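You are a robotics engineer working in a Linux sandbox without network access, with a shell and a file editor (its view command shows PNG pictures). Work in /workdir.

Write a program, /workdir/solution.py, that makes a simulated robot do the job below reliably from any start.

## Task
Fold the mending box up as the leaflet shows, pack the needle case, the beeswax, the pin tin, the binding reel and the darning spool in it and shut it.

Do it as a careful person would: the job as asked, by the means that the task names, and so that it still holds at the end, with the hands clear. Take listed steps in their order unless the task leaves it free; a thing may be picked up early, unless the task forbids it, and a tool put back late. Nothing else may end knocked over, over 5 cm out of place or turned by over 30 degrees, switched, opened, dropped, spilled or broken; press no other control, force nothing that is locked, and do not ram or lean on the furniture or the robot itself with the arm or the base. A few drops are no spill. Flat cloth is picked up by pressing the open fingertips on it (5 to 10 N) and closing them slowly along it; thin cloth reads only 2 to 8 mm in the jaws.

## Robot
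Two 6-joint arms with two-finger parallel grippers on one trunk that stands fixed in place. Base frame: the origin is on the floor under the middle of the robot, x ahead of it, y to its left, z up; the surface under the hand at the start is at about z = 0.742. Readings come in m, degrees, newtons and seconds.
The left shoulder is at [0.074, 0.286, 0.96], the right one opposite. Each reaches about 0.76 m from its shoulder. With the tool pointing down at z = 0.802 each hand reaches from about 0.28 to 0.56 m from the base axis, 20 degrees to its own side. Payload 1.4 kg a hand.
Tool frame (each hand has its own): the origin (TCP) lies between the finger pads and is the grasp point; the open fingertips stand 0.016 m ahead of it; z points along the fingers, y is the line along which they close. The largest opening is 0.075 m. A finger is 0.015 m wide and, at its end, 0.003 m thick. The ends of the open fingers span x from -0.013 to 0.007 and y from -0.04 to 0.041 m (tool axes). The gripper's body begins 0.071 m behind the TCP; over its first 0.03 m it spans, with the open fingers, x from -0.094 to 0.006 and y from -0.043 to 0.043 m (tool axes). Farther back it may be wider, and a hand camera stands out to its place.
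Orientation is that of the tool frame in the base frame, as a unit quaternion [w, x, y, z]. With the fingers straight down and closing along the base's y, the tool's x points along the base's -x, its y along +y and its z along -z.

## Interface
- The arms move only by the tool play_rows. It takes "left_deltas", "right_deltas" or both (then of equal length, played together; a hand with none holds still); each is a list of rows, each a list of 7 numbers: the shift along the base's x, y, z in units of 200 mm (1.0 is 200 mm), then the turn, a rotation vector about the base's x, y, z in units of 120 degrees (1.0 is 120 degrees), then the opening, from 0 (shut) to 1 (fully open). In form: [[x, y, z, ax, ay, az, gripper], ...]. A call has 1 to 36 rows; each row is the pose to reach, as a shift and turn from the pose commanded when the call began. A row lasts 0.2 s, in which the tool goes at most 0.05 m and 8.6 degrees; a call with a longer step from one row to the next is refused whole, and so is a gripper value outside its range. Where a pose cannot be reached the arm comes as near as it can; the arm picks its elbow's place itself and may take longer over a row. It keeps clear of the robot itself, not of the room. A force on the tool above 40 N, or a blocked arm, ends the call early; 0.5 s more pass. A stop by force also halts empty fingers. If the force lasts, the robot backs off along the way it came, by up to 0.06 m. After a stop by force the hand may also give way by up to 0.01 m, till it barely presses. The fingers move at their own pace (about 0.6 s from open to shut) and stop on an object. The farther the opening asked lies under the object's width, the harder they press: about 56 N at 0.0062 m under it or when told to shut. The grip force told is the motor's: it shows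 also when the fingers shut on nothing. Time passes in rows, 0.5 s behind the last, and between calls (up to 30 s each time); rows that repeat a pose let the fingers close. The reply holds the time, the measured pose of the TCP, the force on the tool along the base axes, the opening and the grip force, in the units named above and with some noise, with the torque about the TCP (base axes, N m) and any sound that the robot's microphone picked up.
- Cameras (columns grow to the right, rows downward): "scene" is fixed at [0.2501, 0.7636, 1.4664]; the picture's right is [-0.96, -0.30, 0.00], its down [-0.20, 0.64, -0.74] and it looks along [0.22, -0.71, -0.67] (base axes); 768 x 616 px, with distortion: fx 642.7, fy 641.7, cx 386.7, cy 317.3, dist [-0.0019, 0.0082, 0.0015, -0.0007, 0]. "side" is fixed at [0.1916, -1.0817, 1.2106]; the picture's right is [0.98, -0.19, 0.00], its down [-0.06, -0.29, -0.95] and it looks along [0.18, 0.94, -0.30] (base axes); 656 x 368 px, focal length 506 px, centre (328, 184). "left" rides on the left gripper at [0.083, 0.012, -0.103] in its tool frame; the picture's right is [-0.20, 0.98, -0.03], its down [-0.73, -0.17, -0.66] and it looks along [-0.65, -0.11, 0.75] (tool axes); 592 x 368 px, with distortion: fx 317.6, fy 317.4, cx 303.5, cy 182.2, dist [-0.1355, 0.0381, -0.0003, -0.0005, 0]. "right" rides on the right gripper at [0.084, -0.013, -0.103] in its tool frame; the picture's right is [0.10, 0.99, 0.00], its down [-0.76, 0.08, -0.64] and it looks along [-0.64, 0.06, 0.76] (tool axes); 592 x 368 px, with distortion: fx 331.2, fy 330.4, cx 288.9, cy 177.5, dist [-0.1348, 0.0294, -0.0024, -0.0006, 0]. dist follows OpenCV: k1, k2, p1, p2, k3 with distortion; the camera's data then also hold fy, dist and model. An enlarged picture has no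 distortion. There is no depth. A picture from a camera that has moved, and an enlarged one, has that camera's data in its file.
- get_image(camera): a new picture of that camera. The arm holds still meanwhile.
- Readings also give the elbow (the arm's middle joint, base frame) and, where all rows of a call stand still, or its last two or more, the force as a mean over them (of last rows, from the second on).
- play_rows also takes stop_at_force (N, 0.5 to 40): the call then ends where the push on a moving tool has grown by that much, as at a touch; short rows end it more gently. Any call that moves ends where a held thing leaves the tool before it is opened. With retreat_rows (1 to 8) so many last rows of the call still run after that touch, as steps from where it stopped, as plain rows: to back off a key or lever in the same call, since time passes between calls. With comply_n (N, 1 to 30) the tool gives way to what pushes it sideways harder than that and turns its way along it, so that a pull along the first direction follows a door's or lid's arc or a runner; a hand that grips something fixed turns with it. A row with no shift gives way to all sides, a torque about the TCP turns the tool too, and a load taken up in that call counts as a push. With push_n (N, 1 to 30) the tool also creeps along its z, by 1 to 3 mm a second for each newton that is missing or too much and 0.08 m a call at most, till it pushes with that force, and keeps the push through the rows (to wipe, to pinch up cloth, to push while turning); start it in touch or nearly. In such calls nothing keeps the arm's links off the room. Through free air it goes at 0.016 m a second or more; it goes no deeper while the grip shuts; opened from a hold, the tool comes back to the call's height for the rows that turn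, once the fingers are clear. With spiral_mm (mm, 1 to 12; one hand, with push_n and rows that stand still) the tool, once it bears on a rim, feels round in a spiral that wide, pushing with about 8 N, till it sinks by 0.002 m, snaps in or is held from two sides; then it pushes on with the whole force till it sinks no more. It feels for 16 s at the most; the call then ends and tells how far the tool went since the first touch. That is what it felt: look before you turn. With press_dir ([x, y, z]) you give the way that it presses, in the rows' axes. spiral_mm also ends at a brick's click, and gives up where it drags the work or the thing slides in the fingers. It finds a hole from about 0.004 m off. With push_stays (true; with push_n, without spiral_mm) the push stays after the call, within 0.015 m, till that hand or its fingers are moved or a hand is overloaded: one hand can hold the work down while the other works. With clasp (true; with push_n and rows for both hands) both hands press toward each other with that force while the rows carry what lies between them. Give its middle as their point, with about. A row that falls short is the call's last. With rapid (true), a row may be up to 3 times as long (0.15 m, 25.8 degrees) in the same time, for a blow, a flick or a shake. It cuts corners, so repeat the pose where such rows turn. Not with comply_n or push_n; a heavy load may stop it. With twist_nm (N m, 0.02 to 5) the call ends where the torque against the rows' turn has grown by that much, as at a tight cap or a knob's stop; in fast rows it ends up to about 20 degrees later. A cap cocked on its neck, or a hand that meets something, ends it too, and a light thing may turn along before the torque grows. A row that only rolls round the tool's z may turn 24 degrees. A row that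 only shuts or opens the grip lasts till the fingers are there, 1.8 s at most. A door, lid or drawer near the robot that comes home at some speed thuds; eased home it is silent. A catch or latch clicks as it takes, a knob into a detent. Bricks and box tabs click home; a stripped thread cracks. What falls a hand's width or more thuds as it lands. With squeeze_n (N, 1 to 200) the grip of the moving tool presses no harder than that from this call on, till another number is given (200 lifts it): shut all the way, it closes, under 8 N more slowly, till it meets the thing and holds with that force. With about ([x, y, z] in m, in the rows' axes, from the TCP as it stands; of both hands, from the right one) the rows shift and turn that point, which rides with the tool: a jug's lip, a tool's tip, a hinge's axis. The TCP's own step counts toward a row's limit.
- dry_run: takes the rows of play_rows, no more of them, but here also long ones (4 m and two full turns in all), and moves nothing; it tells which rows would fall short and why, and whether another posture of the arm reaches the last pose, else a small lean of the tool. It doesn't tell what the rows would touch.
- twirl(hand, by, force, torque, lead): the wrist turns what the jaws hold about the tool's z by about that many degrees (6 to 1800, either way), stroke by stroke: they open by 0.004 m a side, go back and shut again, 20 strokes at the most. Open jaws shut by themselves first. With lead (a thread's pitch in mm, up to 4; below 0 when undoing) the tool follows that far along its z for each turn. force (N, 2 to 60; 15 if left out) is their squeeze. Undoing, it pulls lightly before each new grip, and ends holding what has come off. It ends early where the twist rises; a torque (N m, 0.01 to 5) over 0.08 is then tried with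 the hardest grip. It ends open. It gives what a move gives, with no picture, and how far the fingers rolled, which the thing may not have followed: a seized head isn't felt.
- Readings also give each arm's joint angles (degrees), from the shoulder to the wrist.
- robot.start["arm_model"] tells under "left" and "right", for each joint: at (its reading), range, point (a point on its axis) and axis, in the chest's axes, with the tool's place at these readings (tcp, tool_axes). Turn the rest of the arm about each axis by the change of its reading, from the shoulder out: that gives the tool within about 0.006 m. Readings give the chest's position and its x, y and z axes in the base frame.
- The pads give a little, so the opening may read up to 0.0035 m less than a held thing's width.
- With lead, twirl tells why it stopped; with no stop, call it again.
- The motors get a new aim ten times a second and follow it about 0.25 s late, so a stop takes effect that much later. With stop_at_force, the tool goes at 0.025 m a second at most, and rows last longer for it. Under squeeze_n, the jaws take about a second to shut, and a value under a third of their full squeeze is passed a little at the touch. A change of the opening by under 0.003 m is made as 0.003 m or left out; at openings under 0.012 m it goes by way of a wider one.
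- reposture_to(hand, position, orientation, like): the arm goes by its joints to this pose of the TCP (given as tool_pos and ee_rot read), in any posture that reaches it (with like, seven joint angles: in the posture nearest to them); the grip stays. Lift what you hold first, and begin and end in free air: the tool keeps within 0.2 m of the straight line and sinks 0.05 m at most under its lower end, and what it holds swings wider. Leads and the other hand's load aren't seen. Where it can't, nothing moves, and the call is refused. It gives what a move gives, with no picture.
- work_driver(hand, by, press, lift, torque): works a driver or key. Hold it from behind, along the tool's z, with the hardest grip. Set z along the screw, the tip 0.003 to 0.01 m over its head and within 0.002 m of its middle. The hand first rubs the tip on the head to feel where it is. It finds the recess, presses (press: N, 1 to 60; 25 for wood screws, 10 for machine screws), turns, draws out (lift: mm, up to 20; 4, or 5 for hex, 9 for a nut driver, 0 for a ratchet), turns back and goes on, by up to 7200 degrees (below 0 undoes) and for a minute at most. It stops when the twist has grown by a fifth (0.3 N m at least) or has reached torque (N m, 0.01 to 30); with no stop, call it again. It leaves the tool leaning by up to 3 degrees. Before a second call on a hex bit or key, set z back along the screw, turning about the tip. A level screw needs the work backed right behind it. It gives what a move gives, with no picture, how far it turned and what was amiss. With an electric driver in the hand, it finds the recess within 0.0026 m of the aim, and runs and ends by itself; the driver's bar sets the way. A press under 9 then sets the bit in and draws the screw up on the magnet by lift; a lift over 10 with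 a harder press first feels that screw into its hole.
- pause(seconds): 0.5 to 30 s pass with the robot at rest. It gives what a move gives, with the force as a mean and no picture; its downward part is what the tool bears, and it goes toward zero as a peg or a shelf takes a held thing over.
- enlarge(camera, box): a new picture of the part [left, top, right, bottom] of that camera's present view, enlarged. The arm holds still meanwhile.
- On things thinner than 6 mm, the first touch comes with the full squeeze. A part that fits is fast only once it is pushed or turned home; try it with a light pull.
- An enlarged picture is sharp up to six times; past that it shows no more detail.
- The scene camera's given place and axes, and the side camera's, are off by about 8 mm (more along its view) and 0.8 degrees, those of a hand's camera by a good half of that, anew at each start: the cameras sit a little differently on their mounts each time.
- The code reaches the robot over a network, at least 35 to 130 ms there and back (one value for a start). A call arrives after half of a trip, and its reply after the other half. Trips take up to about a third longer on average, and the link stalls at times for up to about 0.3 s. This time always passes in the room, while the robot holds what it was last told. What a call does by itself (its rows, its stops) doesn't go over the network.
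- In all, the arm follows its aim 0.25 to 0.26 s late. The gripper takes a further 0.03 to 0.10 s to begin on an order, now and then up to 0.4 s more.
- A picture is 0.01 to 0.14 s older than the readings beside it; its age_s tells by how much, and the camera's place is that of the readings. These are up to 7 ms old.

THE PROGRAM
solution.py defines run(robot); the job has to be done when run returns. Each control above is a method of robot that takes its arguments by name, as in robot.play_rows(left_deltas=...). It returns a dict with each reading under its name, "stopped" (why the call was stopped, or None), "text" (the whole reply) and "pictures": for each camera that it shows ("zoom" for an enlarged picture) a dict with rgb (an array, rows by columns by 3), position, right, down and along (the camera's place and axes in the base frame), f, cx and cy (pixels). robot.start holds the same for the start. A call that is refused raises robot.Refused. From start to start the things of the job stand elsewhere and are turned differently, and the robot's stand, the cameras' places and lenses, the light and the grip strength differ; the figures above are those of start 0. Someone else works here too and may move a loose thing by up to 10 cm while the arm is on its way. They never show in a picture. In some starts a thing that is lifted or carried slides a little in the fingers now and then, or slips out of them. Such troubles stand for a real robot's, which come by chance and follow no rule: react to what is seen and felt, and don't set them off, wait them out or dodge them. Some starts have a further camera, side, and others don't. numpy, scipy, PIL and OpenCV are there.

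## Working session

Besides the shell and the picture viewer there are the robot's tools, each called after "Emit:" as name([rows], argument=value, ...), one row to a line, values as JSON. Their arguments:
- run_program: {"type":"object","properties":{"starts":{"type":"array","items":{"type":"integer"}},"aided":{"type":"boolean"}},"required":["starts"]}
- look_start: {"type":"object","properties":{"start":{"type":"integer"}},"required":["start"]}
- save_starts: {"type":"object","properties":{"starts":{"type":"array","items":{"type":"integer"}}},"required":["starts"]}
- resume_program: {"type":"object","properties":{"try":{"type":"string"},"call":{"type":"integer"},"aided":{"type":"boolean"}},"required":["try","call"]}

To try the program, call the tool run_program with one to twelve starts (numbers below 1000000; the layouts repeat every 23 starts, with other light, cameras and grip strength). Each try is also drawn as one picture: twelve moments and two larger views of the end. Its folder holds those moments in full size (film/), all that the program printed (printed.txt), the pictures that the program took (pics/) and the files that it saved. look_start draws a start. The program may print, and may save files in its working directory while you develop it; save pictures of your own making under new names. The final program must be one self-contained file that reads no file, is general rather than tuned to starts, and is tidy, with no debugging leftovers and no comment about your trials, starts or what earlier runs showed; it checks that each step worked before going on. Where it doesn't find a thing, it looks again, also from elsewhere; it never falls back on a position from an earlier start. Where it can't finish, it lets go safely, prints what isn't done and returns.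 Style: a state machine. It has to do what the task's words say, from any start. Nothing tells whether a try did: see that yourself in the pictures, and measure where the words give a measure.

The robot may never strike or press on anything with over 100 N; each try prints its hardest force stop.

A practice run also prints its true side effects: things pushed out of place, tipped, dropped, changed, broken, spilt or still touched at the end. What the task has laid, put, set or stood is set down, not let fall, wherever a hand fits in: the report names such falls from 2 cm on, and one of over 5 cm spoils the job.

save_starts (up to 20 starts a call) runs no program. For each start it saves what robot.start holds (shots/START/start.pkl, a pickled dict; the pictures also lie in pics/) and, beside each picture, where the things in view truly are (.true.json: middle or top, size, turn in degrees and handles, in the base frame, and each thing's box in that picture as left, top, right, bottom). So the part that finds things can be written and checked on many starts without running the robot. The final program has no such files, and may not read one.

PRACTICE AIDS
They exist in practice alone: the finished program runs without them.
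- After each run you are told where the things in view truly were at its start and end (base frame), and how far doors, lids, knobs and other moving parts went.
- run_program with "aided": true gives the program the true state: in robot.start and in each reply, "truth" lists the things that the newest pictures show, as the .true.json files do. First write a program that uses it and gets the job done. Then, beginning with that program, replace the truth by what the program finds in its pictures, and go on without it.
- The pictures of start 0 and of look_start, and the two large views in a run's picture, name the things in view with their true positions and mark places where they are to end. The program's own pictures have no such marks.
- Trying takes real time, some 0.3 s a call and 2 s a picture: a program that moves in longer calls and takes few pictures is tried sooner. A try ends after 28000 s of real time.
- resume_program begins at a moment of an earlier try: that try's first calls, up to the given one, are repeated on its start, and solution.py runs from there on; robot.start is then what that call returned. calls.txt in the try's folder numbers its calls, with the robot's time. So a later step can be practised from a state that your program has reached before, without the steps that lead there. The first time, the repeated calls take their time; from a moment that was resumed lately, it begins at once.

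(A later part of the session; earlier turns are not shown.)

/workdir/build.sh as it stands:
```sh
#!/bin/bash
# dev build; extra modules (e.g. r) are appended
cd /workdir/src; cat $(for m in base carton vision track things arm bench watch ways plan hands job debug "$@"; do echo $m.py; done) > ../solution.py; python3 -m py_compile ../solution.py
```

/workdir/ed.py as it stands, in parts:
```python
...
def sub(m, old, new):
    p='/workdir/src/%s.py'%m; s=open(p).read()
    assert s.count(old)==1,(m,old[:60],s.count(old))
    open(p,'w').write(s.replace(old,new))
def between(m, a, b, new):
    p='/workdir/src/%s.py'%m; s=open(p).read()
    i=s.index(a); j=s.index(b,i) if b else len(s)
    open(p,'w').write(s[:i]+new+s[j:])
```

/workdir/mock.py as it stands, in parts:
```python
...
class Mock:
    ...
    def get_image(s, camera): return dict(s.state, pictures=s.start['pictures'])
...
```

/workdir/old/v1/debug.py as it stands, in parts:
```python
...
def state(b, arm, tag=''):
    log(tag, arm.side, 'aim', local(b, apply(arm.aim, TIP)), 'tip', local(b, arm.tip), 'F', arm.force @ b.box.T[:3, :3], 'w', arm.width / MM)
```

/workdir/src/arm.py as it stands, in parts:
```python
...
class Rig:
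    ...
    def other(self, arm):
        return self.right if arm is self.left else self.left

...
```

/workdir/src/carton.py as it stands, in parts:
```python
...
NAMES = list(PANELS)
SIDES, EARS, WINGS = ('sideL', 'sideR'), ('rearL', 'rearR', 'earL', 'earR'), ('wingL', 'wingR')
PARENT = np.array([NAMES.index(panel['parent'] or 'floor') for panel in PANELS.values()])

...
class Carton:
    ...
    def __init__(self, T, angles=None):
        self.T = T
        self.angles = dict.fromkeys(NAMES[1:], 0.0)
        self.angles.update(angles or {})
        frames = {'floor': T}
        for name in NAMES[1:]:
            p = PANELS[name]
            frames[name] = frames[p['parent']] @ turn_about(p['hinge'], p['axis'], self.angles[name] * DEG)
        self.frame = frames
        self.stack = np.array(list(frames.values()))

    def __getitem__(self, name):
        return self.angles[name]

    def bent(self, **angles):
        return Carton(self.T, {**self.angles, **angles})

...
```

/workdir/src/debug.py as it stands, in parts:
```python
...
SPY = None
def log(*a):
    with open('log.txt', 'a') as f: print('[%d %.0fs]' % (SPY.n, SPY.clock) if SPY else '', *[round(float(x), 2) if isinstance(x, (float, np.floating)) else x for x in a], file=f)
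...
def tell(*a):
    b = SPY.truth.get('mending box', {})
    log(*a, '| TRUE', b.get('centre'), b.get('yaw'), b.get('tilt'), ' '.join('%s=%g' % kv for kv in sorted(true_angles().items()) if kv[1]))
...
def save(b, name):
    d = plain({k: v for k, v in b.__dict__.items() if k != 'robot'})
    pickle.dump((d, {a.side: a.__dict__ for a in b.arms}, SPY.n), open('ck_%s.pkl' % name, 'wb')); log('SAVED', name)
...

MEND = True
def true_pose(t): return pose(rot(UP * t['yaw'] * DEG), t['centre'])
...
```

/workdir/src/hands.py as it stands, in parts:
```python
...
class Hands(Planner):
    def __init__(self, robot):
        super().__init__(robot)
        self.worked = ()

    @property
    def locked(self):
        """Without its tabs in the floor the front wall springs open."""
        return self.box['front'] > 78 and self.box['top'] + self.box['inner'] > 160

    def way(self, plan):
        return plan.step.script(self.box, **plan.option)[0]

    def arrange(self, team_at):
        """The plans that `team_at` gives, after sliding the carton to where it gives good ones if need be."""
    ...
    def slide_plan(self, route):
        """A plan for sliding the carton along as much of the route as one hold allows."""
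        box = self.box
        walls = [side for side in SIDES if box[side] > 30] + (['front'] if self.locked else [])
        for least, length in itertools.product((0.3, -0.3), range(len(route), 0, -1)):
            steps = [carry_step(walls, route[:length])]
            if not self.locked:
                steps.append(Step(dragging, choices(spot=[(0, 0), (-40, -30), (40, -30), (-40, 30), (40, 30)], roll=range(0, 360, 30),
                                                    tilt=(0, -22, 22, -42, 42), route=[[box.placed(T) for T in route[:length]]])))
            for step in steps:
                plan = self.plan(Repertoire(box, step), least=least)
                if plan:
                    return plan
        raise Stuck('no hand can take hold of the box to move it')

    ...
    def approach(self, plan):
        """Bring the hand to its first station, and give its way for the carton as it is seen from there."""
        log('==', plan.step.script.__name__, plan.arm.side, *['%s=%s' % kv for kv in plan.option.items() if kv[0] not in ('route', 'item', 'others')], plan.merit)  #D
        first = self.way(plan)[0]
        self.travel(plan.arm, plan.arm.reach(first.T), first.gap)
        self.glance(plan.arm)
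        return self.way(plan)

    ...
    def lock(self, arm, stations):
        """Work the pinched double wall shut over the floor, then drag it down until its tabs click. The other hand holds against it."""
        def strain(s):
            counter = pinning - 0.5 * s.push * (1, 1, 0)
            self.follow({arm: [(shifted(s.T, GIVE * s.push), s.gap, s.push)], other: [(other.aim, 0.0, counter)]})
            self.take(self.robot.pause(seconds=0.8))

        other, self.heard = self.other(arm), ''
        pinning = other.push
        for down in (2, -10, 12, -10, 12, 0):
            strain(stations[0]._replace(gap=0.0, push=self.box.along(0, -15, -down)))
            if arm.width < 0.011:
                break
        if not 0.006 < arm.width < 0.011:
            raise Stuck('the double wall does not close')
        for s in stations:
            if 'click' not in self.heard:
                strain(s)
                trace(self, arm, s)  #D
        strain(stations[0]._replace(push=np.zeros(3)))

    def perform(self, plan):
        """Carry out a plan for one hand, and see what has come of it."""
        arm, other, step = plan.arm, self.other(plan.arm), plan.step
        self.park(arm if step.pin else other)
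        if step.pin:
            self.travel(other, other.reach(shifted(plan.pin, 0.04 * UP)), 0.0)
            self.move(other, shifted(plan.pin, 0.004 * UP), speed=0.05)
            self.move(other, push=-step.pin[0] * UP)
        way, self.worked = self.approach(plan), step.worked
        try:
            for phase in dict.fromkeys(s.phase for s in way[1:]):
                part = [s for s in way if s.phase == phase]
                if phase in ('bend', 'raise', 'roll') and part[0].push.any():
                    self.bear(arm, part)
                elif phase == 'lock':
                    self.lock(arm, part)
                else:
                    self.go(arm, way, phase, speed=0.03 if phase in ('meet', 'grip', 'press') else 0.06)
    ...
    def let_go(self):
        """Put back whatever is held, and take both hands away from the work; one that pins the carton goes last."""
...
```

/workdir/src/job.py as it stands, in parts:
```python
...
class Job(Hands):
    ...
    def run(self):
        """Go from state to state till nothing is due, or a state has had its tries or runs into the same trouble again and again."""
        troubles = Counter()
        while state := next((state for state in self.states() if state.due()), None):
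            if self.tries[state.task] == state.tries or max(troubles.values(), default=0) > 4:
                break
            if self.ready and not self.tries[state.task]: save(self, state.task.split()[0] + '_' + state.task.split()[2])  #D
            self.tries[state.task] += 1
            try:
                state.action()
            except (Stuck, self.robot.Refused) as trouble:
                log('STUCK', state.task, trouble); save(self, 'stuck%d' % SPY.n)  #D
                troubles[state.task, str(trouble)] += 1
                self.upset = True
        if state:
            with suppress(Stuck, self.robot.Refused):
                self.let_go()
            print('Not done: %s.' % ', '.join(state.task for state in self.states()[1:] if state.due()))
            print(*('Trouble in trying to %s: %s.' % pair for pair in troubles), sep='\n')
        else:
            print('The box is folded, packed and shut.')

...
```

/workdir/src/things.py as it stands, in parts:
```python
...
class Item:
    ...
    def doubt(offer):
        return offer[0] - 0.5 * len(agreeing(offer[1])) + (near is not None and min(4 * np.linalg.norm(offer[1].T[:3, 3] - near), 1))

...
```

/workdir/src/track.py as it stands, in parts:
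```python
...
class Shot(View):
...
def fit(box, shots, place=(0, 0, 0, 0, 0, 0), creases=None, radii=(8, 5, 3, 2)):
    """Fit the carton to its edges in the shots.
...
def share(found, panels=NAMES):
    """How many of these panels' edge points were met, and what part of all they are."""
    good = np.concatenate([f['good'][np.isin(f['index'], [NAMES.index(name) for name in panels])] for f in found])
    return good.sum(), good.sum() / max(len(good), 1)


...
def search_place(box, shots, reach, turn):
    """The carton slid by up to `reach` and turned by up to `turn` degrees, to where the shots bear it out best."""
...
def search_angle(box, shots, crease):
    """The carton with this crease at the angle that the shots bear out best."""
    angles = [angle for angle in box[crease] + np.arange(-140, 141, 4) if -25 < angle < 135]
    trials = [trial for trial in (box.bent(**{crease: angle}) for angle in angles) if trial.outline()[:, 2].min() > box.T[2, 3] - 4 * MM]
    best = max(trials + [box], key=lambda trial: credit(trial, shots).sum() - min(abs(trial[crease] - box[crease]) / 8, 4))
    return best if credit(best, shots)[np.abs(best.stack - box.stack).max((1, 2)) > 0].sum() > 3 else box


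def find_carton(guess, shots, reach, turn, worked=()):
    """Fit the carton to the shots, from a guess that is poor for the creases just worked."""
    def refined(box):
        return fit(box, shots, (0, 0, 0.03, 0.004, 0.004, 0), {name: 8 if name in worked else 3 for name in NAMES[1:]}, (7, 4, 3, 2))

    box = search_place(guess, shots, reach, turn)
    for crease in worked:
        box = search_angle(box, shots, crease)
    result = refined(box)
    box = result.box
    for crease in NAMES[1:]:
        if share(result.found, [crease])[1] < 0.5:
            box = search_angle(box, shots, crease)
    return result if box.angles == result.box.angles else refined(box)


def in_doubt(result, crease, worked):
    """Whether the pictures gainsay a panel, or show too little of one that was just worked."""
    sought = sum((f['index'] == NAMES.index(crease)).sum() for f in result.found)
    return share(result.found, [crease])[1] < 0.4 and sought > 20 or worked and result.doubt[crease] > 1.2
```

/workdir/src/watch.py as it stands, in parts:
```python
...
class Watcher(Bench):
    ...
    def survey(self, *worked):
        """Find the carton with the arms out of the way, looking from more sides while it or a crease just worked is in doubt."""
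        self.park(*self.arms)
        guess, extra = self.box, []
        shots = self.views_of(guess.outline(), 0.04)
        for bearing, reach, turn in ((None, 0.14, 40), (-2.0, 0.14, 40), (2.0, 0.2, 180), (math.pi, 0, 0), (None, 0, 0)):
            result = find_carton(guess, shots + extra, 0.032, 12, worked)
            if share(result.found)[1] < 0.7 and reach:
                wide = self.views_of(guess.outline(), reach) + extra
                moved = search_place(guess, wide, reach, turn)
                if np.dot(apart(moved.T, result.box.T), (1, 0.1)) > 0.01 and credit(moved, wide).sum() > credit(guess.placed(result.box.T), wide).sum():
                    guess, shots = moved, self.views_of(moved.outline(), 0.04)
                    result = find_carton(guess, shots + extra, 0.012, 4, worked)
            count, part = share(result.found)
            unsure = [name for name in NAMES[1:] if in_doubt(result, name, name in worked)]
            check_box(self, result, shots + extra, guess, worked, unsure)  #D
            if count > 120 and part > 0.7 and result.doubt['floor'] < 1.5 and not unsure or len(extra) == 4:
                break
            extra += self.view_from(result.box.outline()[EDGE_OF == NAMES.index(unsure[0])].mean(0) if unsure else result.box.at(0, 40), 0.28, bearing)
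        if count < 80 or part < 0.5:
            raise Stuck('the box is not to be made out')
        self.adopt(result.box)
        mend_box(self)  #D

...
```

```bash
cd /workdir && cat src/ways.py
```

```text
# ---------------------------------------------------------------------------------------------
# Ways to work the carton. Each gives the hand's stations for one choice of grip and posture.
# ---------------------------------------------------------------------------------------------

Station = namedtuple('Station', 'phase T gap box touch push', defaults=((), np.zeros(3)))
BLADE = np.array([(x, y, 16 - back) for back in np.arange(0.3, 50) for x in (5.5, 0, -6.5 - 0.7 * back) for y in (0, 3 + back / 7)]) * MM


def choices(**values):
    return [dict(zip(values, row)) for row in itertools.product(*values.values())]


def hand_of(name):
    return 1 if name.endswith('R') else -1


def blade(T, gap, fingers=(1, -1)):
    """Points on the edges of the fingers."""
    return apply(T, np.vstack([(BLADE + (0, gap / 2, 0)) * (1, finger, 1) for finger in fingers]))


def touching(T, points, box, panel):
    """The tool moved square to a panel till the first of its points meets the outer face, and that spot of the panel."""
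    local = apply(inv(box.frame[panel]), points)
    local = local[within(PANELS[panel]['outline'], local)]
    spot = local[local[:, 2].argmax()]
    return shifted(T, box.along(0, 0, -THICK / 2 - spot[2], panel)), spot / MM


def gripping(box, panel, spot, inward, skew, flip):
    """Tool pose that holds a panel by its faces, with the fingertips at this spot."""
    z = rot(UP * skew * DEG) @ vec(*inward, 0)
    return tip_at(box.frame[panel][:3, :3] @ np.column_stack([flip * np.cross(UP, z), flip * UP, z]), box.at(*spot, 0, panel))


def backed(T, distance):
    return shifted(T, -distance * T[:3, 2])


def rocked(box, crease, angle):
    """The whole carton tipped over the front or back edge of its floor."""
    return box.placed(box.T @ turn_about(PANELS[crease]['hinge'], PANELS[crease]['axis'], -angle * DEG))


def ear_lift(box, ear, flip, follow):
    """One finger bears on the end of a flat ear and takes it up by friction."""
    end, inward = (-130, box.along(0, 1)) if ear.startswith('ear') else (124, box.along(0, -1))
    gap, x = 0.03, hand_of(ear) * (110 if end < 0 else 113)
    R = aimed(-UP + 0.14 * inward, flip * box.along(1, 0))
    pad = TIP - vec(0, gap / 2, 0) * np.sign(R[:, 1] @ inward)

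    def at(state, ahead, up=0.0):
        turn = state.frame[ear][:3, :3] @ box.T[:3, :3].T
        turned = rot(rotvec(turn) * follow) @ R
        return pose(turned, state.at(x, end, -1.1, ear) + turn @ inward * ahead + UP * up - turned @ pad), gap, state

    flat = box.bent(**{ear: 0})
    near = NAMES
    way = [Station('over', *at(flat, -0.005, 0.03)), Station('near', *at(flat, -0.005, 0.009)),
           Station('meet', *at(flat, -0.005), near), Station('meet', *at(flat, 0), near, -4 * UP),
           Station('meet', *at(flat, 0.001), near, 3.5 * inward - 4 * UP)]
    for angle in (10, 22, 36, 52, 68):
        state = box.bent(**{ear: angle})
        way.append(Station('lift', *at(state, 0.001), [ear], 3.5 * state.along(0, -np.sign(end), 0, ear)))
    away = shifted(way[-1].T, 0.02 * UP - 0.01 * inward)
    return way + [Station('leave', away, gap, box.bent(**{ear: 32})), Station('leave', shifted(away, 0.02 * UP), gap, box.bent(**{ear: 32}))], 0


def straddling(box, panel, T, spot, gap, run):
    """Stations that bring the open fingers round a panel and shut them, and by how much they rub it on the way."""
    T = tip_at(T[:3, :3], box.at(*spot, 0, panel))
    normal = box.along(0, 0, 1, panel)
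    inward = unit(T[:3, 2] - normal * (normal @ T[:3, 2]))
    T = shifted(T, 0.009 * (T[:3, 2] - inward))
    T = shifted(T, UP * max(0, box.T[2, 3] - 0.5 * MM - blade(T, gap)[:, 2].min()))
    rub = 0
    for finger in (1, -1):
        local = apply(inv(box.frame[panel]), blade(T, gap, [finger]))
        rub = (THICK / 2 - local[within(PANELS[panel]['outline'], local), 2] * np.sign(finger * T[:3, 1] @ normal)).max(initial=rub)
    near = shifted(T, 2 * MM * UP - run * inward)
    return [Station('over', backed(near, 0.025), gap, box), Station('near', near, gap, box),
            Station('meet', T, gap, box, [panel]), Station('grip', T, 0.0, box, [panel])], rub


def releasing(station, run):
    return [station._replace(phase='open', gap=0.024), station._replace(phase='leave', gap=0.024, T=backed(station.T, run))]


def side_fold(box, ear, twist, skew, flip, angle, backward=0):
    """Take a raised ear by its faces, and with it swing the side wall up to this angle. Past upright the ear is bent back."""
    side, m = PANELS[ear]['parent'], hand_of(ear)
    end = -1 if ear.startswith('ear') else 1
    spot = (m * 115, end * 104 - 2)

    def held(phase, wall, bend):
        state = box.bent(**{side: wall, ear: bend})
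        return Station(phase, gripping(state, ear, spot, (-m, 0), m * end * skew, flip), 0.0, state, [ear, side])

    start, rest = box[side] + twist, resting(angle) + 5
    way, rub = straddling(box, ear, held('bend', start, box[ear]).T, spot, 0.026, 0.03)
    way += [held('bend', wall, np.interp(wall, (85, 112, 128), (box[ear], 2, -backward))) for wall in np.linspace(start, angle, 7)]
    way += [held('ease', wall, np.interp(wall, (95, 128), (box[ear] if angle <= 90 else 5, -backward))) for wall in np.linspace(angle, rest, 4)[1:]]
    return way + releasing(way[-1], 0.05), rub / 0.005 + abs(skew - 10) / 200 + twist / 300


def leaning(box, tilt, bearing, roll):
    return box.T[:3, :3] @ rot(tilt * DEG * level_axes(bearing * DEG)[0]) @ aimed(-UP, level_axes(roll * DEG)[0])


def bearing_on(R, gap, fingers, box, panel, edge, depth):
    """Tool pose in which the fingers bear on a wall's outer face this far in from its edge, or with their flank on that edge."""
    F, axis = box.frame[panel], PANELS[panel]['axis']
    inward, z = np.cross(axis, UP), R[:, 2] @ F[:3, :3]
    slope = rot(axis * max(0, math.atan2(-z[2], z @ inward)))
    inward, ahead, edge = F[:3, :3] @ slope @ inward, F[:3, :3] @ slope @ UP, box.at(*edge, -1.5, panel)
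    P = blade(pose(R), gap, fingers)
    start = P[(P @ (R[:, 2] + ahead / 3)).argmax()]
    P = P[(start - P) @ inward < depth] - start
    return pose(R, edge + depth * inward - start - (P @ ahead).max() * ahead)


def ear_fold(box, ear, tilt, bearing, roll, follow, angle):
    """Shut fingertips sweep a standing ear round, well past square."""
    end, R = -1 if ear.startswith('ear') else 1, leaning(box, tilt, bearing, roll)
    way, cost = [], 0
    for bend in np.linspace(min(box[ear], 20), angle, 6):
        state = box.bent(**{ear: bend})
        T = tip_at(R @ rot(-UP * hand_of(ear) * end * follow * bend * DEG), state.at(hand_of(ear) * 111, end * 113, 0, ear))
        met, spot = touching(T, blade(T, 0), state, ear)
        cost = max(cost, (apart(met, T)[0] / 0.014) ** 2, (110 - abs(spot[1])) / 20)
        way.append(Station('bend', met, 0.0, state, [ear], state.along(0, 0, 1.5, ear)))
    clear = shifted(way[0].T, way[0].box.along(0, 0, -0.012, ear))
    eased = [station._replace(phase='ease', push=np.zeros(3)) for station in way[-2:1:-1]]
    return [Station('over', shifted(clear, 0.045 * UP), 0.0, box), Station('near', clear, 0.0, box)] + way + eased + [
        eased[-1]._replace(phase='leave', T=backed(eased[-1].T, 0.055))], cost


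def rocking(box, crease, side, skew, flip, angle):
    """Hold a side wall and tip the tray onto its front or back wall, which the table folds."""
    m, end = hand_of(side), -1 if crease == 'front' else 1
    spot = (m * 109, end * 40)

    def held(phase, tilt, bend):
        state = rocked(box.bent(**{crease: max(tilt, bend)}), crease, tilt)
        return Station(phase, shifted(gripping(state, side, spot, (-m, 0), -m * end * skew, flip), UP * MM * min(tilt, 2)), 0.0, state, [side])

    way = straddling(box, side, held('meet', 0, 0).T, spot, 0.026, 0.048)[0]
    way += [held('bend', tilt, box[crease]) for tilt in np.linspace(0, angle, 6)[1:]]
    way += [held('ease', tilt, resting(angle) + 5) for tilt in np.linspace(angle, 0, 6)[1:]]
    return way + releasing(way[-1], 0.06), abs(skew - 20) / 200


def carrying(box, panel, along, twist, skew, flip, route):
    """Take the carton by a wall that stands up, and slide it through the poses of the route."""
    m = hand_of(panel)
    spot, inward = ((along, -97), (0, 1)) if panel == 'front' else ((m * 111, along), (-m, 0))
    held = box.bent(**{panel: box[panel] + twist})
    T = gripping(held, panel, spot, inward, skew, flip)
    way, touch = straddling(box, panel, T, spot, 0.032, 0.042)[0], [panel]
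    if panel == 'front':
        middle, touch = box.along(0, 0.0033), ['front', 'top', 'inner', 'earL', 'earR']
        way, T = [s._replace(T=shifted(s.T, middle), touch=touch) for s in way], shifted(T, middle)
    way += [Station('carry', place @ inv(box.T) @ T, 0.0, held.placed(place), touch) for place in [box.T] + route]
    return way + releasing(way[-1], 0.05), abs(skew) / 150 + twist / 150


def dragging(box, spot, roll, tilt, route):
    """Press the open fingertips on the floor and slide the carton through the states of the route."""
    def at(phase, state, height, push=np.zeros(3)):
        R = state.T[:3, :3] @ aimed(-UP, level_axes(roll * DEG)[0]) @ rot(vec(0, tilt * DEG, 0))
        return Station(phase, tip_at(R, state.at(*spot, height + 6 * abs(R[2, 0]))), 0.068, state, ['floor'], push)

    way = [at('over', box, 50), at('near', box, 10), at('meet', box, 0), at('meet', box, 0, -7 * UP)]
    for before, state in zip([box] + route, route):
        step = state.at(*spot) - before.at(*spot)
        way.append(at('drag', state, 0, 3 * step / max(np.linalg.norm(step), 0.01) - 7 * UP))
    return way + [at('leave', route[-1], height) for height in (2, 50)], abs(tilt) / 200


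def rolling(box, x, skew, flip, tilt):
    """One finger pushes the inner wall up and over, both press the double wall shut, and the first drags its tabs down into the floor."""
    def posture(curl):
        R = box.T[:3, :3] @ rot(vec(np.interp(curl, (90, 155), (tilt, 0)) * DEG, 0, 0)) @ rot(vec(0, skew * DEG, 0)) @ aimed(-UP, (flip, 0, 0))
        return R, np.sign(R[:, 1] @ box.along(0, 1))

    def at(phase, front, top, inner, force):
        state, curl = box.bent(front=front, top=top, inner=inner), top + inner
        (R, finger), gap = posture(curl), np.interp(front, (30, 70), (0.012, 0.046))
        if curl > 90:
            gap = min(gap, apply(inv(box.T), state.at(x, -156.4, -1.5, 'inner'))[1] + 0.0785 + 0.004 * (curl < 170))
        push = state.along(0, 0, force, 'inner')
        push[:2] *= np.interp(curl, (90, 140), (1, 0))
        return Station(phase, bearing_on(R, gap, [finger], state, 'inner', (x, -168.4), 0.012), gap, state, touch, push)

    def raising(phase, front, force):
        """A wall that has been rolled before stays curled; then the outer finger raises it."""
        if curled < 70:
            return at(phase, front, box['top'] + 3 * force, box['inner'] + 2.5 * force, force)
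        (R, finger), state = posture(0), box.bent(front=front)
        return Station(phase, bearing_on(R, 0.06, [-finger], state, 'front', (x, -119.8), 0.009), 0.06, state, touch, state.along(0, 0, 2.5 * force, 'front'))

    touch, curled = ['front', 'top', 'inner'], box['top'] + box['inner']
    first = raising('near', box['front'], 0)
    way = [first._replace(phase='over', T=shifted(first.T, box.along(0, -0.03, 0.03))), first._replace(T=shifted(first.T, box.along(0, -0.012)))]
    way += [raising('raise', front, 2) for front in np.linspace(box['front'], 90, 4)]
    way += [at('roll', 91, top, 13, 5) for top in (15, 30, 45, 60, 75, 90) if top + 13 > curled]
    way += [at('roll', 90, 92, inner, 6) for inner in (25, 38, 50, 62, 74)]
    last = at('press', 90, 90, 90, 0)._replace(gap=0.0, touch=touch + ['floor'])
    way += [last] + [last._replace(phase='lock', gap=0.015, push=box.along(0, -max(12, force - 3), -force)) for force in (4, 10, 16, 22)]
    return way + releasing(last, 0.07), abs(skew) / 120 + abs(x) / 200 + abs(tilt - 30) / 100


def edge_fold(box, panel, along, skew, flip, twist, sink, angle):
    """Take a wing or the flap by its faces and bend it to this angle, while the lid sinks by `sink` degrees."""
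    m = hand_of(panel)
    spot, inward = ((along, 279.5), (0, -1)) if panel == 'flap' else ((m * 103, 205 + along / 2), (-m, 0))

    def held(phase, bend, low):
        state = rocked(box.bent(**{panel: bend}), 'back', low)
        return Station(phase, gripping(state, panel, spot, inward, skew, flip), 0.0, state, [panel])

    way = straddling(box, panel, held('bend', box[panel] + twist, 0).T, spot, 0.034, 0.035)[0]
    way += [held('bend', *both) for both in np.linspace((box[panel] + twist, 0), (angle, sink), 6)]
    way += [held('ease', *both) for both in np.linspace((angle, sink), (resting(angle) + 5, 0), 4)[1:]]
    return way + releasing(way[-1], 0.045), abs(skew) / 250 + sink / 250 + twist / 300


def spanning(box, upper, lower, skew, flip):
    """Tool pose and opening that put one fingertip on each of two points, which lie one behind the other."""
    x, y = -flip * box.along(1, 0), flip * unit(upper - lower)
    R = rot(flip * y * skew * DEG) @ np.column_stack([x, y, np.cross(x, y)])
    return pose(R, (upper + lower) / 2 - R @ (TIP - vec(0.006, 0, 0) * np.sign(skew) * flip)), np.linalg.norm(upper - lower)


def steadying(box, depth, skew, flip):
    """Hold the tray down and back while the lid comes over: one fingertip on top of the front wall, one before it."""
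    T, gap = spanning(box, box.at(0, -71.5, 44.5), box.at(0, -78, 44.5 - depth), skew, flip)
    touch, after = ['front', 'top', 'inner', 'earL', 'earR'], box.bent(back=90, lid=58)

    def at(phase, y, z, state=box, push=(0, 0)):
        return Station(phase, shifted(T, box.along(0, y, z) * MM), gap, state, touch, box.along(0, *push))

    return [at('over', -35, 25), at('near', -14, 4), at('meet', 0, 4), at('meet', 0, 0, box, (0, -5)), at('hold', 0, 0, after, (6, -18)),
            at('leave', 0, 0, after), at('leave', -20, 12, after)], abs(skew) / 120 + abs(depth - 10) / 20


def lid_push(box, x, tilt, bearing, roll):
    """Shut fingertips bring the lid up and over, and then stand behind the back wall."""
    R = leaning(box, tilt, bearing, roll)

    def at(phase, back, lid, depth):
        state = box.bent(back=back, lid=lid)
        T = bearing_on(R, 0, (1, -1), state, 'lid', (x, 263.2), depth * MM)
        return Station(phase, T, 0.0, state, ['lid', 'flap'], state.along(0, 0, 220 / (143 - depth), 'lid'))

    first = at('near', box['back'], box['lid'], 20)._replace(push=np.zeros(3))
    clear = shifted(first.T, box.along(0, 0.018))
    way = [first._replace(phase='over', T=shifted(clear, box.along(0, 0.025, 0.03))), first._replace(T=clear)]
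    way += [at('raise', *stage, 20) for stage in ((48, 8), (60, 15), (72, 20), (80, 28)) if sum(stage) > box['back'] + box['lid']]
    way += [at('lower', *stage) for stage in ((85, 32, 55), (90, 34, 85), (90, 42, 88), (90, 50, 90), (90, 58, 90))]
    state = box.bent(back=90, lid=62)
    T = shifted(bearing_on(R, 0, (1, -1), state, 'back', (x, 119.7), 0.01), box.along(0, -0.002))
    behind, touch = shifted(T, box.along(0, 0.015)), ['lid', 'back', 'rearL', 'rearR']
    way += [Station('round', P, 0.0, state, touch) for P in (shifted(way[-1].T, box.along(0, 0.012, 0.012)), shifted(behind, 0.035 * UP), behind)]
    state = state.bent(lid=90, flap=90)
    return way + [Station('brace', T, 0.0, state, touch, box.along(0, -1)), Station('leave', behind, 0.0, state, touch),
                  Station('leave', backed(behind, 0.05), 0.0, state)], abs(x) / 150 + abs(bearing - 180) / 300


def tucking(box, x, skew, flip):
    """One fingertip holds the lid down, the other bends the flap in and leads it behind the front wall."""
    def at(phase, lid, flap, upper, lower, force):
        state = box.bent(back=90, lid=lid, flap=flap)
        T, gap = spanning(box, state.at(x, 119.7 + upper, -1.5, 'lid'), state.at(x, 119.7 + lower[0], lower[1], 'lid'), skew, flip)
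        return Station(phase, T, gap, state, ['lid', 'flap', 'top', 'inner', 'front', 'earL', 'earR'], state.along(0, *force, 'lid'))

    def bending(phase, lid, flap, clear=0):
        lower = 143.5 + (24 * math.cos(flap * DEG) + 1.5) / math.sin(flap * DEG) + clear
        return at(phase, lid, flap, min(lower - 36, 131), (lower, 24), (-max(0, flap - box['flap']) ** 0.5 / 2, 1.3))

    first = bending('hold', 62, box['flap'], 4)
    above = first._replace(box=first.box.bent(lid=58), push=np.zeros(3))
    way = [above._replace(phase='over', T=shifted(first.T, 0.055 * UP)), above._replace(phase='near', T=shifted(first.T, 0.028 * UP)), first]
    way += [bending('tuck', *stage) for stage in ((63, 70), (65, 90), (68, 103), (72, 111), (78.5, 111)) if stage[1] > box['flap']]
    way += [at('free', 79, 97, 100, lower, (0, 2)) for lower in ((145, 17), (152, 8), (152, -4))]
    way += [at('shut', 90, 90, 100, (151, -4), (0, 4)), at('press', 90, 90, 100, (151, -4), (0, 12))]
    eased = way[-1]._replace(phase='ease', push=np.zeros(3))
    return way + [eased, eased._replace(phase='leave', T=shifted(eased.T, 0.05 * UP))], abs(x) / 150 + abs(skew) / 150


def round_item(box, item, yaw, tilt, gap):
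    """Stations that come down to an item from above the walls."""
    R = item.T[:3, :3] @ aimed(-UP, level_axes(yaw * DEG)[0]) @ rot(vec(0, tilt * DEG, 0))
    T = tip_at(R, item.T[:3, 3] + UP * item.size[2] / 2 + 2 * MM * R[:, 0])
    T = backed(T, (blade(T, 0)[:, 2].min() - item.T[2, 3] - 4.5 * MM) / R[2, 2])
    return [Station('over', shifted(T, UP * (box.T[2, 3] + 0.064 - item.T[2, 3])), gap, box),
            Station('near', shifted(T, UP * item.size[2]), gap, box), Station('meet', T, gap, box, ['floor'])]


def crowding(balls, others):
    """A cost that grows from 0 to 1 as the room between the balls and the other items shrinks from 10 mm to 1 mm."""
    return max([(0.01 - ball_gap(balls, other.balls)) / 0.009 for other in others] + [0])


def finger_balls(station):
    P = blade(station.T, station.gap)[::5]
    return np.c_[P, 0 * P[:, 0]]


def picking(box, item, yaw, tilt, play, others):
    way = round_item(box, item, yaw, tilt, item.size[int(yaw % 180 == 0)] + play * MM)
    cost = (18 - play) / 30 + abs(tilt) / 300 + 0.15 * (yaw % 180 != 0 and not item.round)
    return way + [way[0]._replace(phase='lift', gap=0.0)], cost + crowding(finger_balls(way[-1]), others) / 2


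def stowed(box, item):
    """Whether an item stands on the carton's floor, out of the way of the wings and the flap."""
    return (np.abs(apply(inv(box.T), item.balls[:, :3])[:, :2] - (0, 4 * MM)) < (0.08, 0.064)).all()


def stowing(box, item, yaw, tilt, slot, turn, others):
    item = item.placed(box.T @ pose(rot(UP * turn * DEG), vec(*slot, 1.5) * MM))
    way = round_item(box, item, yaw, tilt, item.size[int(yaw % 180 == 0)] + 8 * MM)
    cost = abs(tilt) / 300 + 0.1 * (turn % 180 != 0 and not item.round)
    return way + [way[0]._replace(phase='leave')], cost + crowding(np.vstack([item.balls, finger_balls(way[-1])]), others)


def resting(angle):
    """The angle that a crease springs back to after it was bent this far."""
    return np.interp(angle, (15, 47, 87, 108, 137, 170), (0, 19, 43, 55, 76, 111))
```

```bash
cd /workdir && cat src/bench.py; sed -n '/^class Rig/,$p' src/arm.py
```

```text
# ---------------------------------------------------------------------------------------------
# The bench: what is known about the surroundings, and safe travel through them
# ---------------------------------------------------------------------------------------------

PARKING = [vec(swing, -28, 114, 70, 90, 0) * DEG for swing in (-45, -62, -25, -80, 0, 22)]


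class Bench(Rig):
    def __init__(self, robot):
        super().__init__(robot)
        self.random = np.random.default_rng(1)
        self.fixed = {name: View(pic) for name, pic in robot.start['pictures'].items() if name in ('scene', 'side')}
        self.lenses = {arm.side: robot.start['pictures'][arm.side] for arm in self.arms}
        for arm in self.arms:
            arm.parking = sorted(PARKING, key=lambda q: self.hidden_by(arm.balls(q, OPEN)))
        self.table = 0.742
        self.box, self.ground = None, Ground()
        self.white, self.items = {}, {}
        self.mind()

    def contains(self, point):
        return (np.abs(apply(inv(self.box.T), point)[:2]) < vec(HALF_W, HALF_D) * MM).all()

    def loose_items(self):
        return [item for item in self.items.values() if not self.contains(item.T[:3, 3])]

    def mind(self, but=None):
        """Keep clear of all items outside the carton but the named one."""
        self.things = np.vstack([vec(9, 9, 9, 0)] + [item.balls for item in self.loose_items() if item.name != but])

    def adopt(self, box):
        """Take this for the carton's state; what is in it goes along."""
        M = box.T @ inv(self.box.T)
        self.items.update({name: item.placed(M @ item.T) for name, item in self.items.items() if self.contains(item.T[:3, 3])})
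        self.box = box

    def hidden_by(self, balls):
        """How much of the space in front of the robot the balls hide from the scene camera, in steps of 2 percent."""
        P = np.mgrid[0.2:0.65:0.03, -0.3:0.5:0.03, 0.75:0.86:0.1].reshape(3, -1).T
        return round(50 * behind(balls, P, self.fixed['scene'].T[:3, 3]).mean())

    def room(self, arm, B):
        """The least room between an arm's balls and the robot's trunk, its own shoulder and the things that stand about."""
        shelf = box_distance(B[..., :3] - arm.errors[8:11], (-0.3, -0.5, 0), (0.16, 0.5, 0.865))
        trunk = np.minimum(shelf, np.hypot(B[..., 0] + 0.02, B[..., 1]) - 0.06) - B[..., 3]
        hand, shoulder = B[..., LINKS:, :], B[..., :4, :] + vec(0, 0, -0.04, 0.012) * np.eye(4)[:, :1]
        own = np.linalg.norm(hand[..., None, :3] - shoulder[..., None, :, :3], axis=-1) - hand[..., 3:] - shoulder[..., None, :, 3]
        height = B[..., 2] - self.table
        about = np.minimum(np.maximum(lookup(self.ground.tall, B), height - TALL), np.maximum(lookup(self.ground.board, B), height - BOARD) + 0.025) - B[..., 3]
        low = height - B[..., 3] < 0.08
        about[low] = np.minimum(about[low], ball_gap(B[low][:, None], self.things) + 0.014)
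        return np.min([trunk[..., 3:].min(-1), own.min((-1, -2)), about.min(-1)], 0)

    def clearances(self, arm, Q, gap):
        """For each posture, the arm's room from what stands about, from the other arm, the table and the carton."""
        other = self.other(arm)
        others = np.vstack([other.balls(q, other.gap) for q in (other.q, other.goal + other.lean(other.goal, other.push))])
        B = np.concatenate([arm.balls(Q, gap), arm.balls(Q, arm.gap)[:, LINKS:LINKS + FINGERS]], 1)
        return np.stack([self.room(arm, B), ball_gap(B, others), (B[..., 2] - B[..., 3]).min(-1) - self.table,
                         panel_gaps(self.box.stack, B).min((1, 2)) if self.box else np.ones(len(Q))], 1)

    def travel(self, arm, q, gap=None, margin=0.025):
        """Take an arm to joint readings q, round everything in its way."""
        gap = arm.gap if gap is None else gap
        ends = np.array([arm.goal, q])
        least = np.minimum(self.clearances(arm, ends, gap) - 2 * MM, margin)

        def passable(a, b):
            P = np.linspace(a, b, int(np.abs(b - a) @ vec(0.55, 0.55, 0.4, 0.22, 0.2, 0.13) / 0.015) + 2)
            needed = np.minimum(margin, least + 0.06 * np.abs(P[:, None] - ends).max(2, keepdims=True)).min(1)
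            return all((self.clearances(arm, P[k], gap) >= needed[k]).all() for k in (slice(1, None, 8), slice(None)))

        def raised(p, height):
            return np.clip(arm.reach(shifted(arm.true_chain(p)[0], UP * height)), arm.low, arm.high)

        def routes():
            yield [q]
            for height in (0.04, 0.09, 0.15):
                yield [raised(arm.goal, height), raised(q, height), q]
            for tries in range(400):
                ups = [raised(p, self.random.uniform(0, 0.12)) for p in (arm.goal, q)]
                via = np.mean(ups, 0) + self.random.uniform() * (PARKING[0] - np.mean(ups, 0)) * (0, 1, 1, 0, 0, 0)
                via = np.clip(via + self.random.normal(size=6) * (5 + tries / 10) * DEG, arm.low, arm.high)
                yield [[via, q], [ups[0], via, ups[1], q], [via, ups[1], q], [ups[0], via, q]][tries % 4]

        route = next((route for route in routes() if all(passable(a, b) for a, b in zip([arm.goal] + route, route))), None)
        if route is None:
            raise Stuck('no free way for the %s arm' % arm.side)
        self.play({arm: [(p, gap, np.zeros(3)) for p in route]}, 0.22, 40)
        if np.greater(apart(arm.T, arm.aim), (0.008, 2 * DEG)).any():
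            log('   astray', arm.side, np.divide(apart(arm.T, arm.aim), (MM, DEG)), arm.bias / MM)  #D
            self.take(self.robot.pause(seconds=0.5))
            arm.restart()
            self.play({arm: [(q, gap, np.zeros(3))]})

    def park(self, *arms):
        for arm in arms:
            if np.abs(arm.goal - arm.parking[0]).max() > DEG:
                self.travel(arm, arm.parking[0])

    def vantage(self, arm, point, distance, bearing=None):
        """A posture from which the hand's camera looks down on the point, if wished from this bearing; or None."""
        Q = self.random.uniform(vec(-30, -20, 35, -30, 40, -112), vec(85, 80, 140, 84, 140, 112), (40000, 6)) * DEG
        C = arm.camera(Q)
        toward = point - C[:, :3, 3]
        far = np.linalg.norm(toward, axis=1)
        toward /= far[:, None]
        wish = -UP if bearing is None else -unit(UP + 0.7 * level_axes(bearing)[0])
        cost = 3 * np.abs(np.log(far / distance)) + 2 * np.linalg.norm(toward - wish, axis=1) + 0.4 * np.abs(Q - arm.goal).max(1)
        centred = np.where((toward * C[:, :3, 2]).sum(1) > 0.97)[0]
        Q = Q[centred[np.argsort(cost[centred])[:150]]]
        Q = Q[self.clearances(arm, Q, OPEN).min(1) > 0.035] if len(Q) else Q
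        return Q[0] if len(Q) else None
class Rig:
    """Moves one or both arms along paths of joint readings."""

    def __init__(self, robot):
        self.robot = robot
        self.left, self.right = self.arms = [Arm(side, robot.start) for side in ('left', 'right')]
        self.heard = ''
        self.source = None  # while an item is held: the arm, and the way by which it was picked up

    def other(self, arm):
        return self.right if arm is self.left else self.left

    def take(self, reply):
        for arm in self.arms:
            arm.read(reply)
        self.heard += ' '.join(line for line in reply['text'].splitlines() if 'sound' in line or 'heard' in line)
        return reply

    def play(self, tracks, speed=0.15, spin=35, **options):
        """tracks: for each arm equally many (joint readings, opening, push); speed in m/s, spin in degrees/s."""
        keys = {arm: np.array([np.r_[key] for key in [(arm.goal, arm.gap, arm.push)] + track]) for arm, track in tracks.items()}
        spans = []
        for arm, K in keys.items():
            P = [arm.chain(k[:6])[0] for k in K]
            halfway = [arm.chain(k[:6])[0] for k in (K[1:] + K[:-1]) / 2]
            steps = 2.1 * np.array([np.maximum(apart(a, m), apart(m, b)) for a, m, b in zip(P, halfway, P[1:])])
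            change = np.abs(np.diff(K, axis=0))
            spans += [steps[:, 0] / speed, steps[:, 1] / DEG / spin, change[:, :6].max(1) / DEG / 45,
                      change[:, 6] / min(0.1, 2 * speed), change[:, 7:].max(1) / 12]
        clock = np.r_[0, np.cumsum(np.max(spans, 0) + 1e-6)]
        times = np.linspace(0, clock[-1], int(clock[-1] / 0.2) + 2)[1:]
        for part in np.array_split(times, (len(times) + 33) // 34):
            self.send({arm: np.array([np.interp(part, clock, k) for k in K.T]).T for arm, K in keys.items()}, options)

    def send(self, steps, options):
        """Play the steps. Card that parts from a finger ends a call, which is no reason not to go on."""
        for _ in range(5):
            sent = {arm: self.rows(arm, S) for arm, S in steps.items()}
            reply = self.take(self.robot.play_rows(**{arm.side + '_deltas': [row for row, _ in rows] for arm, rows in sent.items()}, **options))
            short = dict(re.findall(r'(left|right) hand out of reach\D*(\d+)', reply['text']))
            if short and not reply['stopped']:
                last = min(map(int, short.values())) - 1
                for arm, S in steps.items():
                    arm.command, arm.goal, arm.gap, arm.push = sent[arm][last][1], S[last, :6], S[last, 6], S[last, 7:]
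                    if arm.side in short:
                        arm.restart()
                raise Stuck('the %s hand fell short' % min(short))
            if not reply['stopped']:
                return
            parted = re.search(r'row (\d+).*held thing', reply['stopped'])
            if self.source or not parted:
                break
            for arm in self.arms:
                S = steps.get(arm, np.r_[arm.goal, arm.gap, arm.push][None])
                arm.command, steps[arm] = arm.reading.copy(), np.vstack([S[int(parted[1]):], S[-1], S[-1]])
            count = max(map(len, steps.values()))
            steps = {arm: np.resize(S, (count, S.shape[1])) for arm, S in steps.items()}
        for arm in self.arms:
            arm.restart()
        raise Stuck('the move was cut short: %s' % reply['stopped'])

    @staticmethod
    def rows(arm, steps):
        """Rows for play_rows and their poses, leading each joint by the angle that friction and the push hold it back."""
        rows, first = [], arm.command
        for step in steps:
            arm.slip = np.clip(arm.slip + (step[:6] - arm.goal) / (0.2 * DEG), -1, 1)
            arm.goal, arm.gap, arm.push = step[:6], step[6], step[7:]
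            T = shifted(arm.chain(arm.goal + arm.slip * FRICTION + arm.lean(arm.goal, arm.push))[0], arm.bias)
            far, turn = apart(arm.command, T)
            arm.command = T = blend(arm.command, T, 1 / max(1, far / 0.049, turn / DEG / 8.5))
            row = np.r_[(T[:3, 3] - first[:3, 3]) / 0.2, rotvec(T[:3, :3] @ first[:3, :3].T) / DEG / 120, np.clip(arm.gap / OPEN, 0, 1)]
            rows.append((row.tolist(), T))
        return rows

    def trace(self, paths):
        """Joint tracks for straight moves through (tool pose, opening, push) stations."""
        paths = {arm: [(arm.aim, arm.gap, arm.push)] + list(path) for arm, path in paths.items()}
        tracks = {arm: [(arm.goal,)] for arm in paths}
        for i in range(1, len(next(iter(paths.values())))):
            far, turn = np.max([apart(path[i - 1][0], path[i][0]) for path in paths.values()], 0)
            count = int(max(far / 0.012, turn / DEG / 5)) + 1
            for arm, path in paths.items():
                (A, a, f), (B, b, g) = path[i - 1], path[i]
                for t in np.arange(1, count + 1) / count:
                    q = arm.reach(blend(A, B, t))
                    if arm.spare(q) < 0:
                        raise Stuck('the %s hand cannot reach' % arm.side)
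                    tracks[arm].append((q, a + t * (b - a), f + t * (g - f)))
        return {arm: track[1:] for arm, track in tracks.items()}

    def follow(self, paths, speed=0.1, **options):
        self.play(self.trace(paths), speed, **options)

    def move(self, arm, *poses, gap=None, push=np.zeros(3), speed=0.1, **options):
        self.follow({arm: [(T, arm.gap if gap is None else gap, push) for T in poses or [arm.aim]]}, speed, **options)

    def settle(self, *arms, within=0.7 * MM, free=None):
        """Nudge the hands until they stand where they were sent. `free` gives the directions in which a hand in touch can move."""
        axes = {arm: np.array((free or {}).get(arm, np.eye(3))) for arm in arms}
        for gain in (0.8, 0.7, 0.6, 0.6):
            off = {arm: axes[arm] @ (apply(arm.aim, TIP) - arm.tip) @ axes[arm] for arm in arms}
            off = {arm: d for arm, d in off.items() if np.linalg.norm(d) > within}
            if not off:
                return
            for arm, d in off.items():
                arm.bias = np.clip(arm.bias + gain * d, -0.015, 0.015)
            self.play({arm: [(arm.goal, arm.gap, arm.push)] for arm in off})
```

```bash
cd /workdir && cat ed.py && cat > /tmp/e1.py <<'EOF'
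import sys; sys.path.insert(0,'/workdir')
from ed import *
sub('carton', "PARENT = np.array(", "LOCKED = dict(top=81.5, inner=97.5, sideL=88.6, sideR=88.6, earL=89.5, earR=89.5)\nPARENT = np.array(")
sub('carton', """        self.stack = np.array(list(frames.values()))
""", """        self.stack = np.array(list(frames.values()))
        self.locked = self['front'] > 78  # without its tabs in the floor, the front wall springs open
        self.loose = [name for name in NAMES[1:] if not (self.locked and name in LOCKED)]
""")
between('track', "    def refined(box):", "def in_doubt", """    def refined(box):
        creases = {name: 8 if name in worked else 3 for name in box.loose}
        return fit(box.bent(**LOCKED) if box.locked else box, shots, (0, 0, 0.03, 0.004, 0.004, 0), creases, (7, 4, 3, 2))

    box = search_place(guess, shots, reach, turn)
    for crease in worked:
        if crease in box.loose:
            box = search_angle(box, shots, crease)
    result = refined(box)
    box = result.box
    for crease in NAMES[1:]:
        if crease in box.loose and share(result.found, [crease])[1] < 0.5:
            box = search_angle(box, shots, crease)
    return result if box.angles == result.box.angles else refined(box)


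""")
sub('watch', "unsure = [name for name in NAMES[1:] if in_doubt(result, name, name in worked)]", "unsure = [name for name in result.box.loose if in_doubt(result, name, name in worked)]")
sub('track', "worked and result.doubt[crease] > 1.2", "worked and result.doubt.get(crease, 9) > 1.2")
between('hands', "    @property\n    def locked", "    def way(self", "")
EOF
python3 /tmp/e1.py; sed -i 's/self\.locked/self.box.locked/g' src/hands.py src/job.py; grep -n "def in_doubt" -B22 -A5 src/track.py | head -50; grep -n "def way" -B6 -A3 src/hands.py; grep -h "heard\|sound" runs/051*/log.txt | head
```

```text
"""tiny patch helpers"""
def sub(m, old, new):
    p='/workdir/src/%s.py'%m; s=open(p).read()
    assert s.count(old)==1,(m,old[:60],s.count(old))
    open(p,'w').write(s.replace(old,new))
def between(m, a, b, new):
    p='/workdir/src/%s.py'%m; s=open(p).read()
    i=s.index(a); j=s.index(b,i) if b else len(s)
    open(p,'w').write(s[:i]+new+s[j:])
204-    best = max(trials + [box], key=lambda trial: credit(trial, shots).sum() - min(abs(trial[crease] - box[crease]) / 8, 4))
205-    return best if credit(best, shots)[np.abs(best.stack - box.stack).max((1, 2)) > 0].sum() > 3 else box
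206-
207-
208-def find_carton(guess, shots, reach, turn, worked=()):
209-    """Fit the carton to the shots, from a guess that is poor for the creases just worked."""
210-    def refined(box):
211-        creases = {name: 8 if name in worked else 3 for name in box.loose}
212-        return fit(box.bent(**LOCKED) if box.locked else box, shots, (0, 0, 0.03, 0.004, 0.004, 0), creases, (7, 4, 3, 2))
213-
214-    box = search_place(guess, shots, reach, turn)
215-    for crease in worked:
216-        if crease in box.loose:
217-            box = search_angle(box, shots, crease)
218-    result = refined(box)
219-    box = result.box
220-    for crease in NAMES[1:]:
221-        if crease in box.loose and share(result.found, [crease])[1] < 0.5:
222-            box = search_angle(box, shots, crease)
223-    return result if box.angles == result.box.angles else refined(box)
224-
225-
226:def in_doubt(result, crease, worked):
227-    """Whether the pictures gainsay a panel, or show too little of one that was just worked."""
228-    sought = sum((f['index'] == NAMES.index(crease)).sum() for f in result.found)
229-    return share(result.found, [crease])[1] < 0.4 and sought > 20 or worked and result.doubt.get(crease, 9) > 1.2
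16-
17-class Hands(Planner):
18-    def __init__(self, robot):
19-        super().__init__(robot)
20-        self.worked = ()
21-
22:    def way(self, plan):
23-        return plan.step.script(self.box, **plan.option)[0]
24-
25-    def arrange(self, team_at):
[517 853s]   REPLY ['heard: click, click']
```

```bash
cd /workdir && cat > /tmp/e2.py <<'EOF'
import sys; sys.path.insert(0,'/workdir')
from ed import *
sub('hands', """        other, self.heard = self.other(arm), ''
        pinning = other.push
""", """        other = self.other(arm)
        pinning = other.push
""")
sub('hands', "            if 'click' not in self.heard:", "            if self.heard.count('click') < 2:")
sub('hands', "        way, self.worked = self.approach(plan), step.worked\n", "        way, self.worked, self.heard = self.approach(plan), step.worked, ''\n")
sub('job', """            except (Stuck, self.robot.Refused) as trouble:
                log('STUCK', state.task, trouble); save(self, 'stuck%d' % SPY.n)  #D
""", """            except Exception as trouble:
                log('STUCK', state.task, trouble if isinstance(trouble, Stuck) else __import__('traceback').format_exc()); save(self, 'stuck%d' % SPY.n)  #D
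""")
sub('job', """        if state:
            with suppress(Stuck, self.robot.Refused):
                self.let_go()
""", """        with suppress(Stuck, self.robot.Refused):
            self.let_go()
        final(self)  #D
        if state:
""")
sub('debug', "MEND = True", "MEND = False")
open('/workdir/src/debug.py','a').write('''def final(b):
    b.robot.get_image(camera='scene'); tell('END')
''')
EOF
python3 /tmp/e2.py; ./build.sh; cat dry.py; (python3 dry.py 16 21 10 > /tmp/dryB.txt 2>&1 &) ; df -h /workdir | tail -1; du -sh runs
```

```text
from dev import *
import dev,tempfile
exec(open('/workdir/mock.py').read(),dev.__dict__)
class Dry(Job):
    def prepare(s):
        import json
        sh=Shot(s.robot.start['pictures']['scene'],balls=s.all_balls()); tr=json.load(open('/workdir/shots/%d/pics/000_scene.true.json'%s.n)); 
        T={}
        for f in glob.glob('/workdir/shots/%d/pics/*.true.json'%s.n):
            j=json.load(open(f)); T.update({t['name']:t for t in (j if isinstance(j,list) else next(v for v in j.values() if isinstance(v,list)))})
        s.box=Carton(true_pose(T['mending box'])); s.table=s.box.T[2,3]-THICK/2
        sh.slack=np.repeat((.8*DEG,.02),3); sh.T=sh.swing_onto(s.box,3); sh.T=fit(s.box,[sh]).poses[0]; sh.white=sh.card_colour(s.box)
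        s.ground=Ground(s.box,[sh]); s.items={k:Item(k,pose(true_pose(T[k])[:3,:3],(*T[k]['centre'][:2],s.table+BOARD))) for k in KINDS}
        s.ground.mark_board(s.items.values()); s.mind(); s.park(*s.arms); s.ready=True
    def glance(s,*a): pass
    def perform(s,plan): s.last=plan; super().perform(plan)
    def survey(s,*w):
        s.park(*s.arms); p=getattr(s,'last',None); s.last=None
        if not p: return
        f=p.step.script
        if f is ear_fold: s.box=s.box.bent(**{w[0]:89})
        if f is side_fold: s.box=s.box.bent(**{w[0]:43 if p.option['angle']<100 else 86})
        if f is rocking: s.box=s.box.bent(**{w[0]:27 if w[0]=='front' else 37})
        if f is edge_fold: s.box=s.box.bent(**{w[0]:50 if p.option['angle']<120 else 88})
        if f is carrying and w: s.box=s.box.bent(**{w[0]:87})
        pass
        if f is rolling: s.heard='click'; s.box=s.box.bent(top=81,inner=98)
    def seek_items(s,n): s.park(*s.arms); return []
    def spot_items(s,n,sh): return []
    def views_of(s,*a): return []
dev.save=lambda *a:None; dev.check_box=lambda *a:None
dev.find_carton=lambda b,*a:Fit(b,[],[dict(good=np.zeros(1),index=np.zeros(1))],{})
for n in map(int,sys.argv[1:] if __name__=="__main__" else []):
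    os.makedirs('/tmp/dry/%d'%n,exist_ok=True); os.chdir('/tmp/dry/%d'%n); os.system('rm -f log.txt')
    m=dev.Mock(pickle.load(open('/workdir/shots/%d/start.pkl'%n,'rb'))); m.Refused=KeyboardInterrupt
    b=Dry(spy(m)); b.n=n; m.adopt(b); t=time.time(); b.run()
    L=open('log.txt').read(); print('#',n,'cpu %.0f sim %.0f'%(time.time()-t,m.state['clock']),'moves',L.count('] place'),'min merit',sorted(float(l.split()[-1]) for l in L.splitlines() if '==' in l)[:3],flush=True)
/dev/vda        252G  4.7G   77G   6% /
2.8G	runs
```

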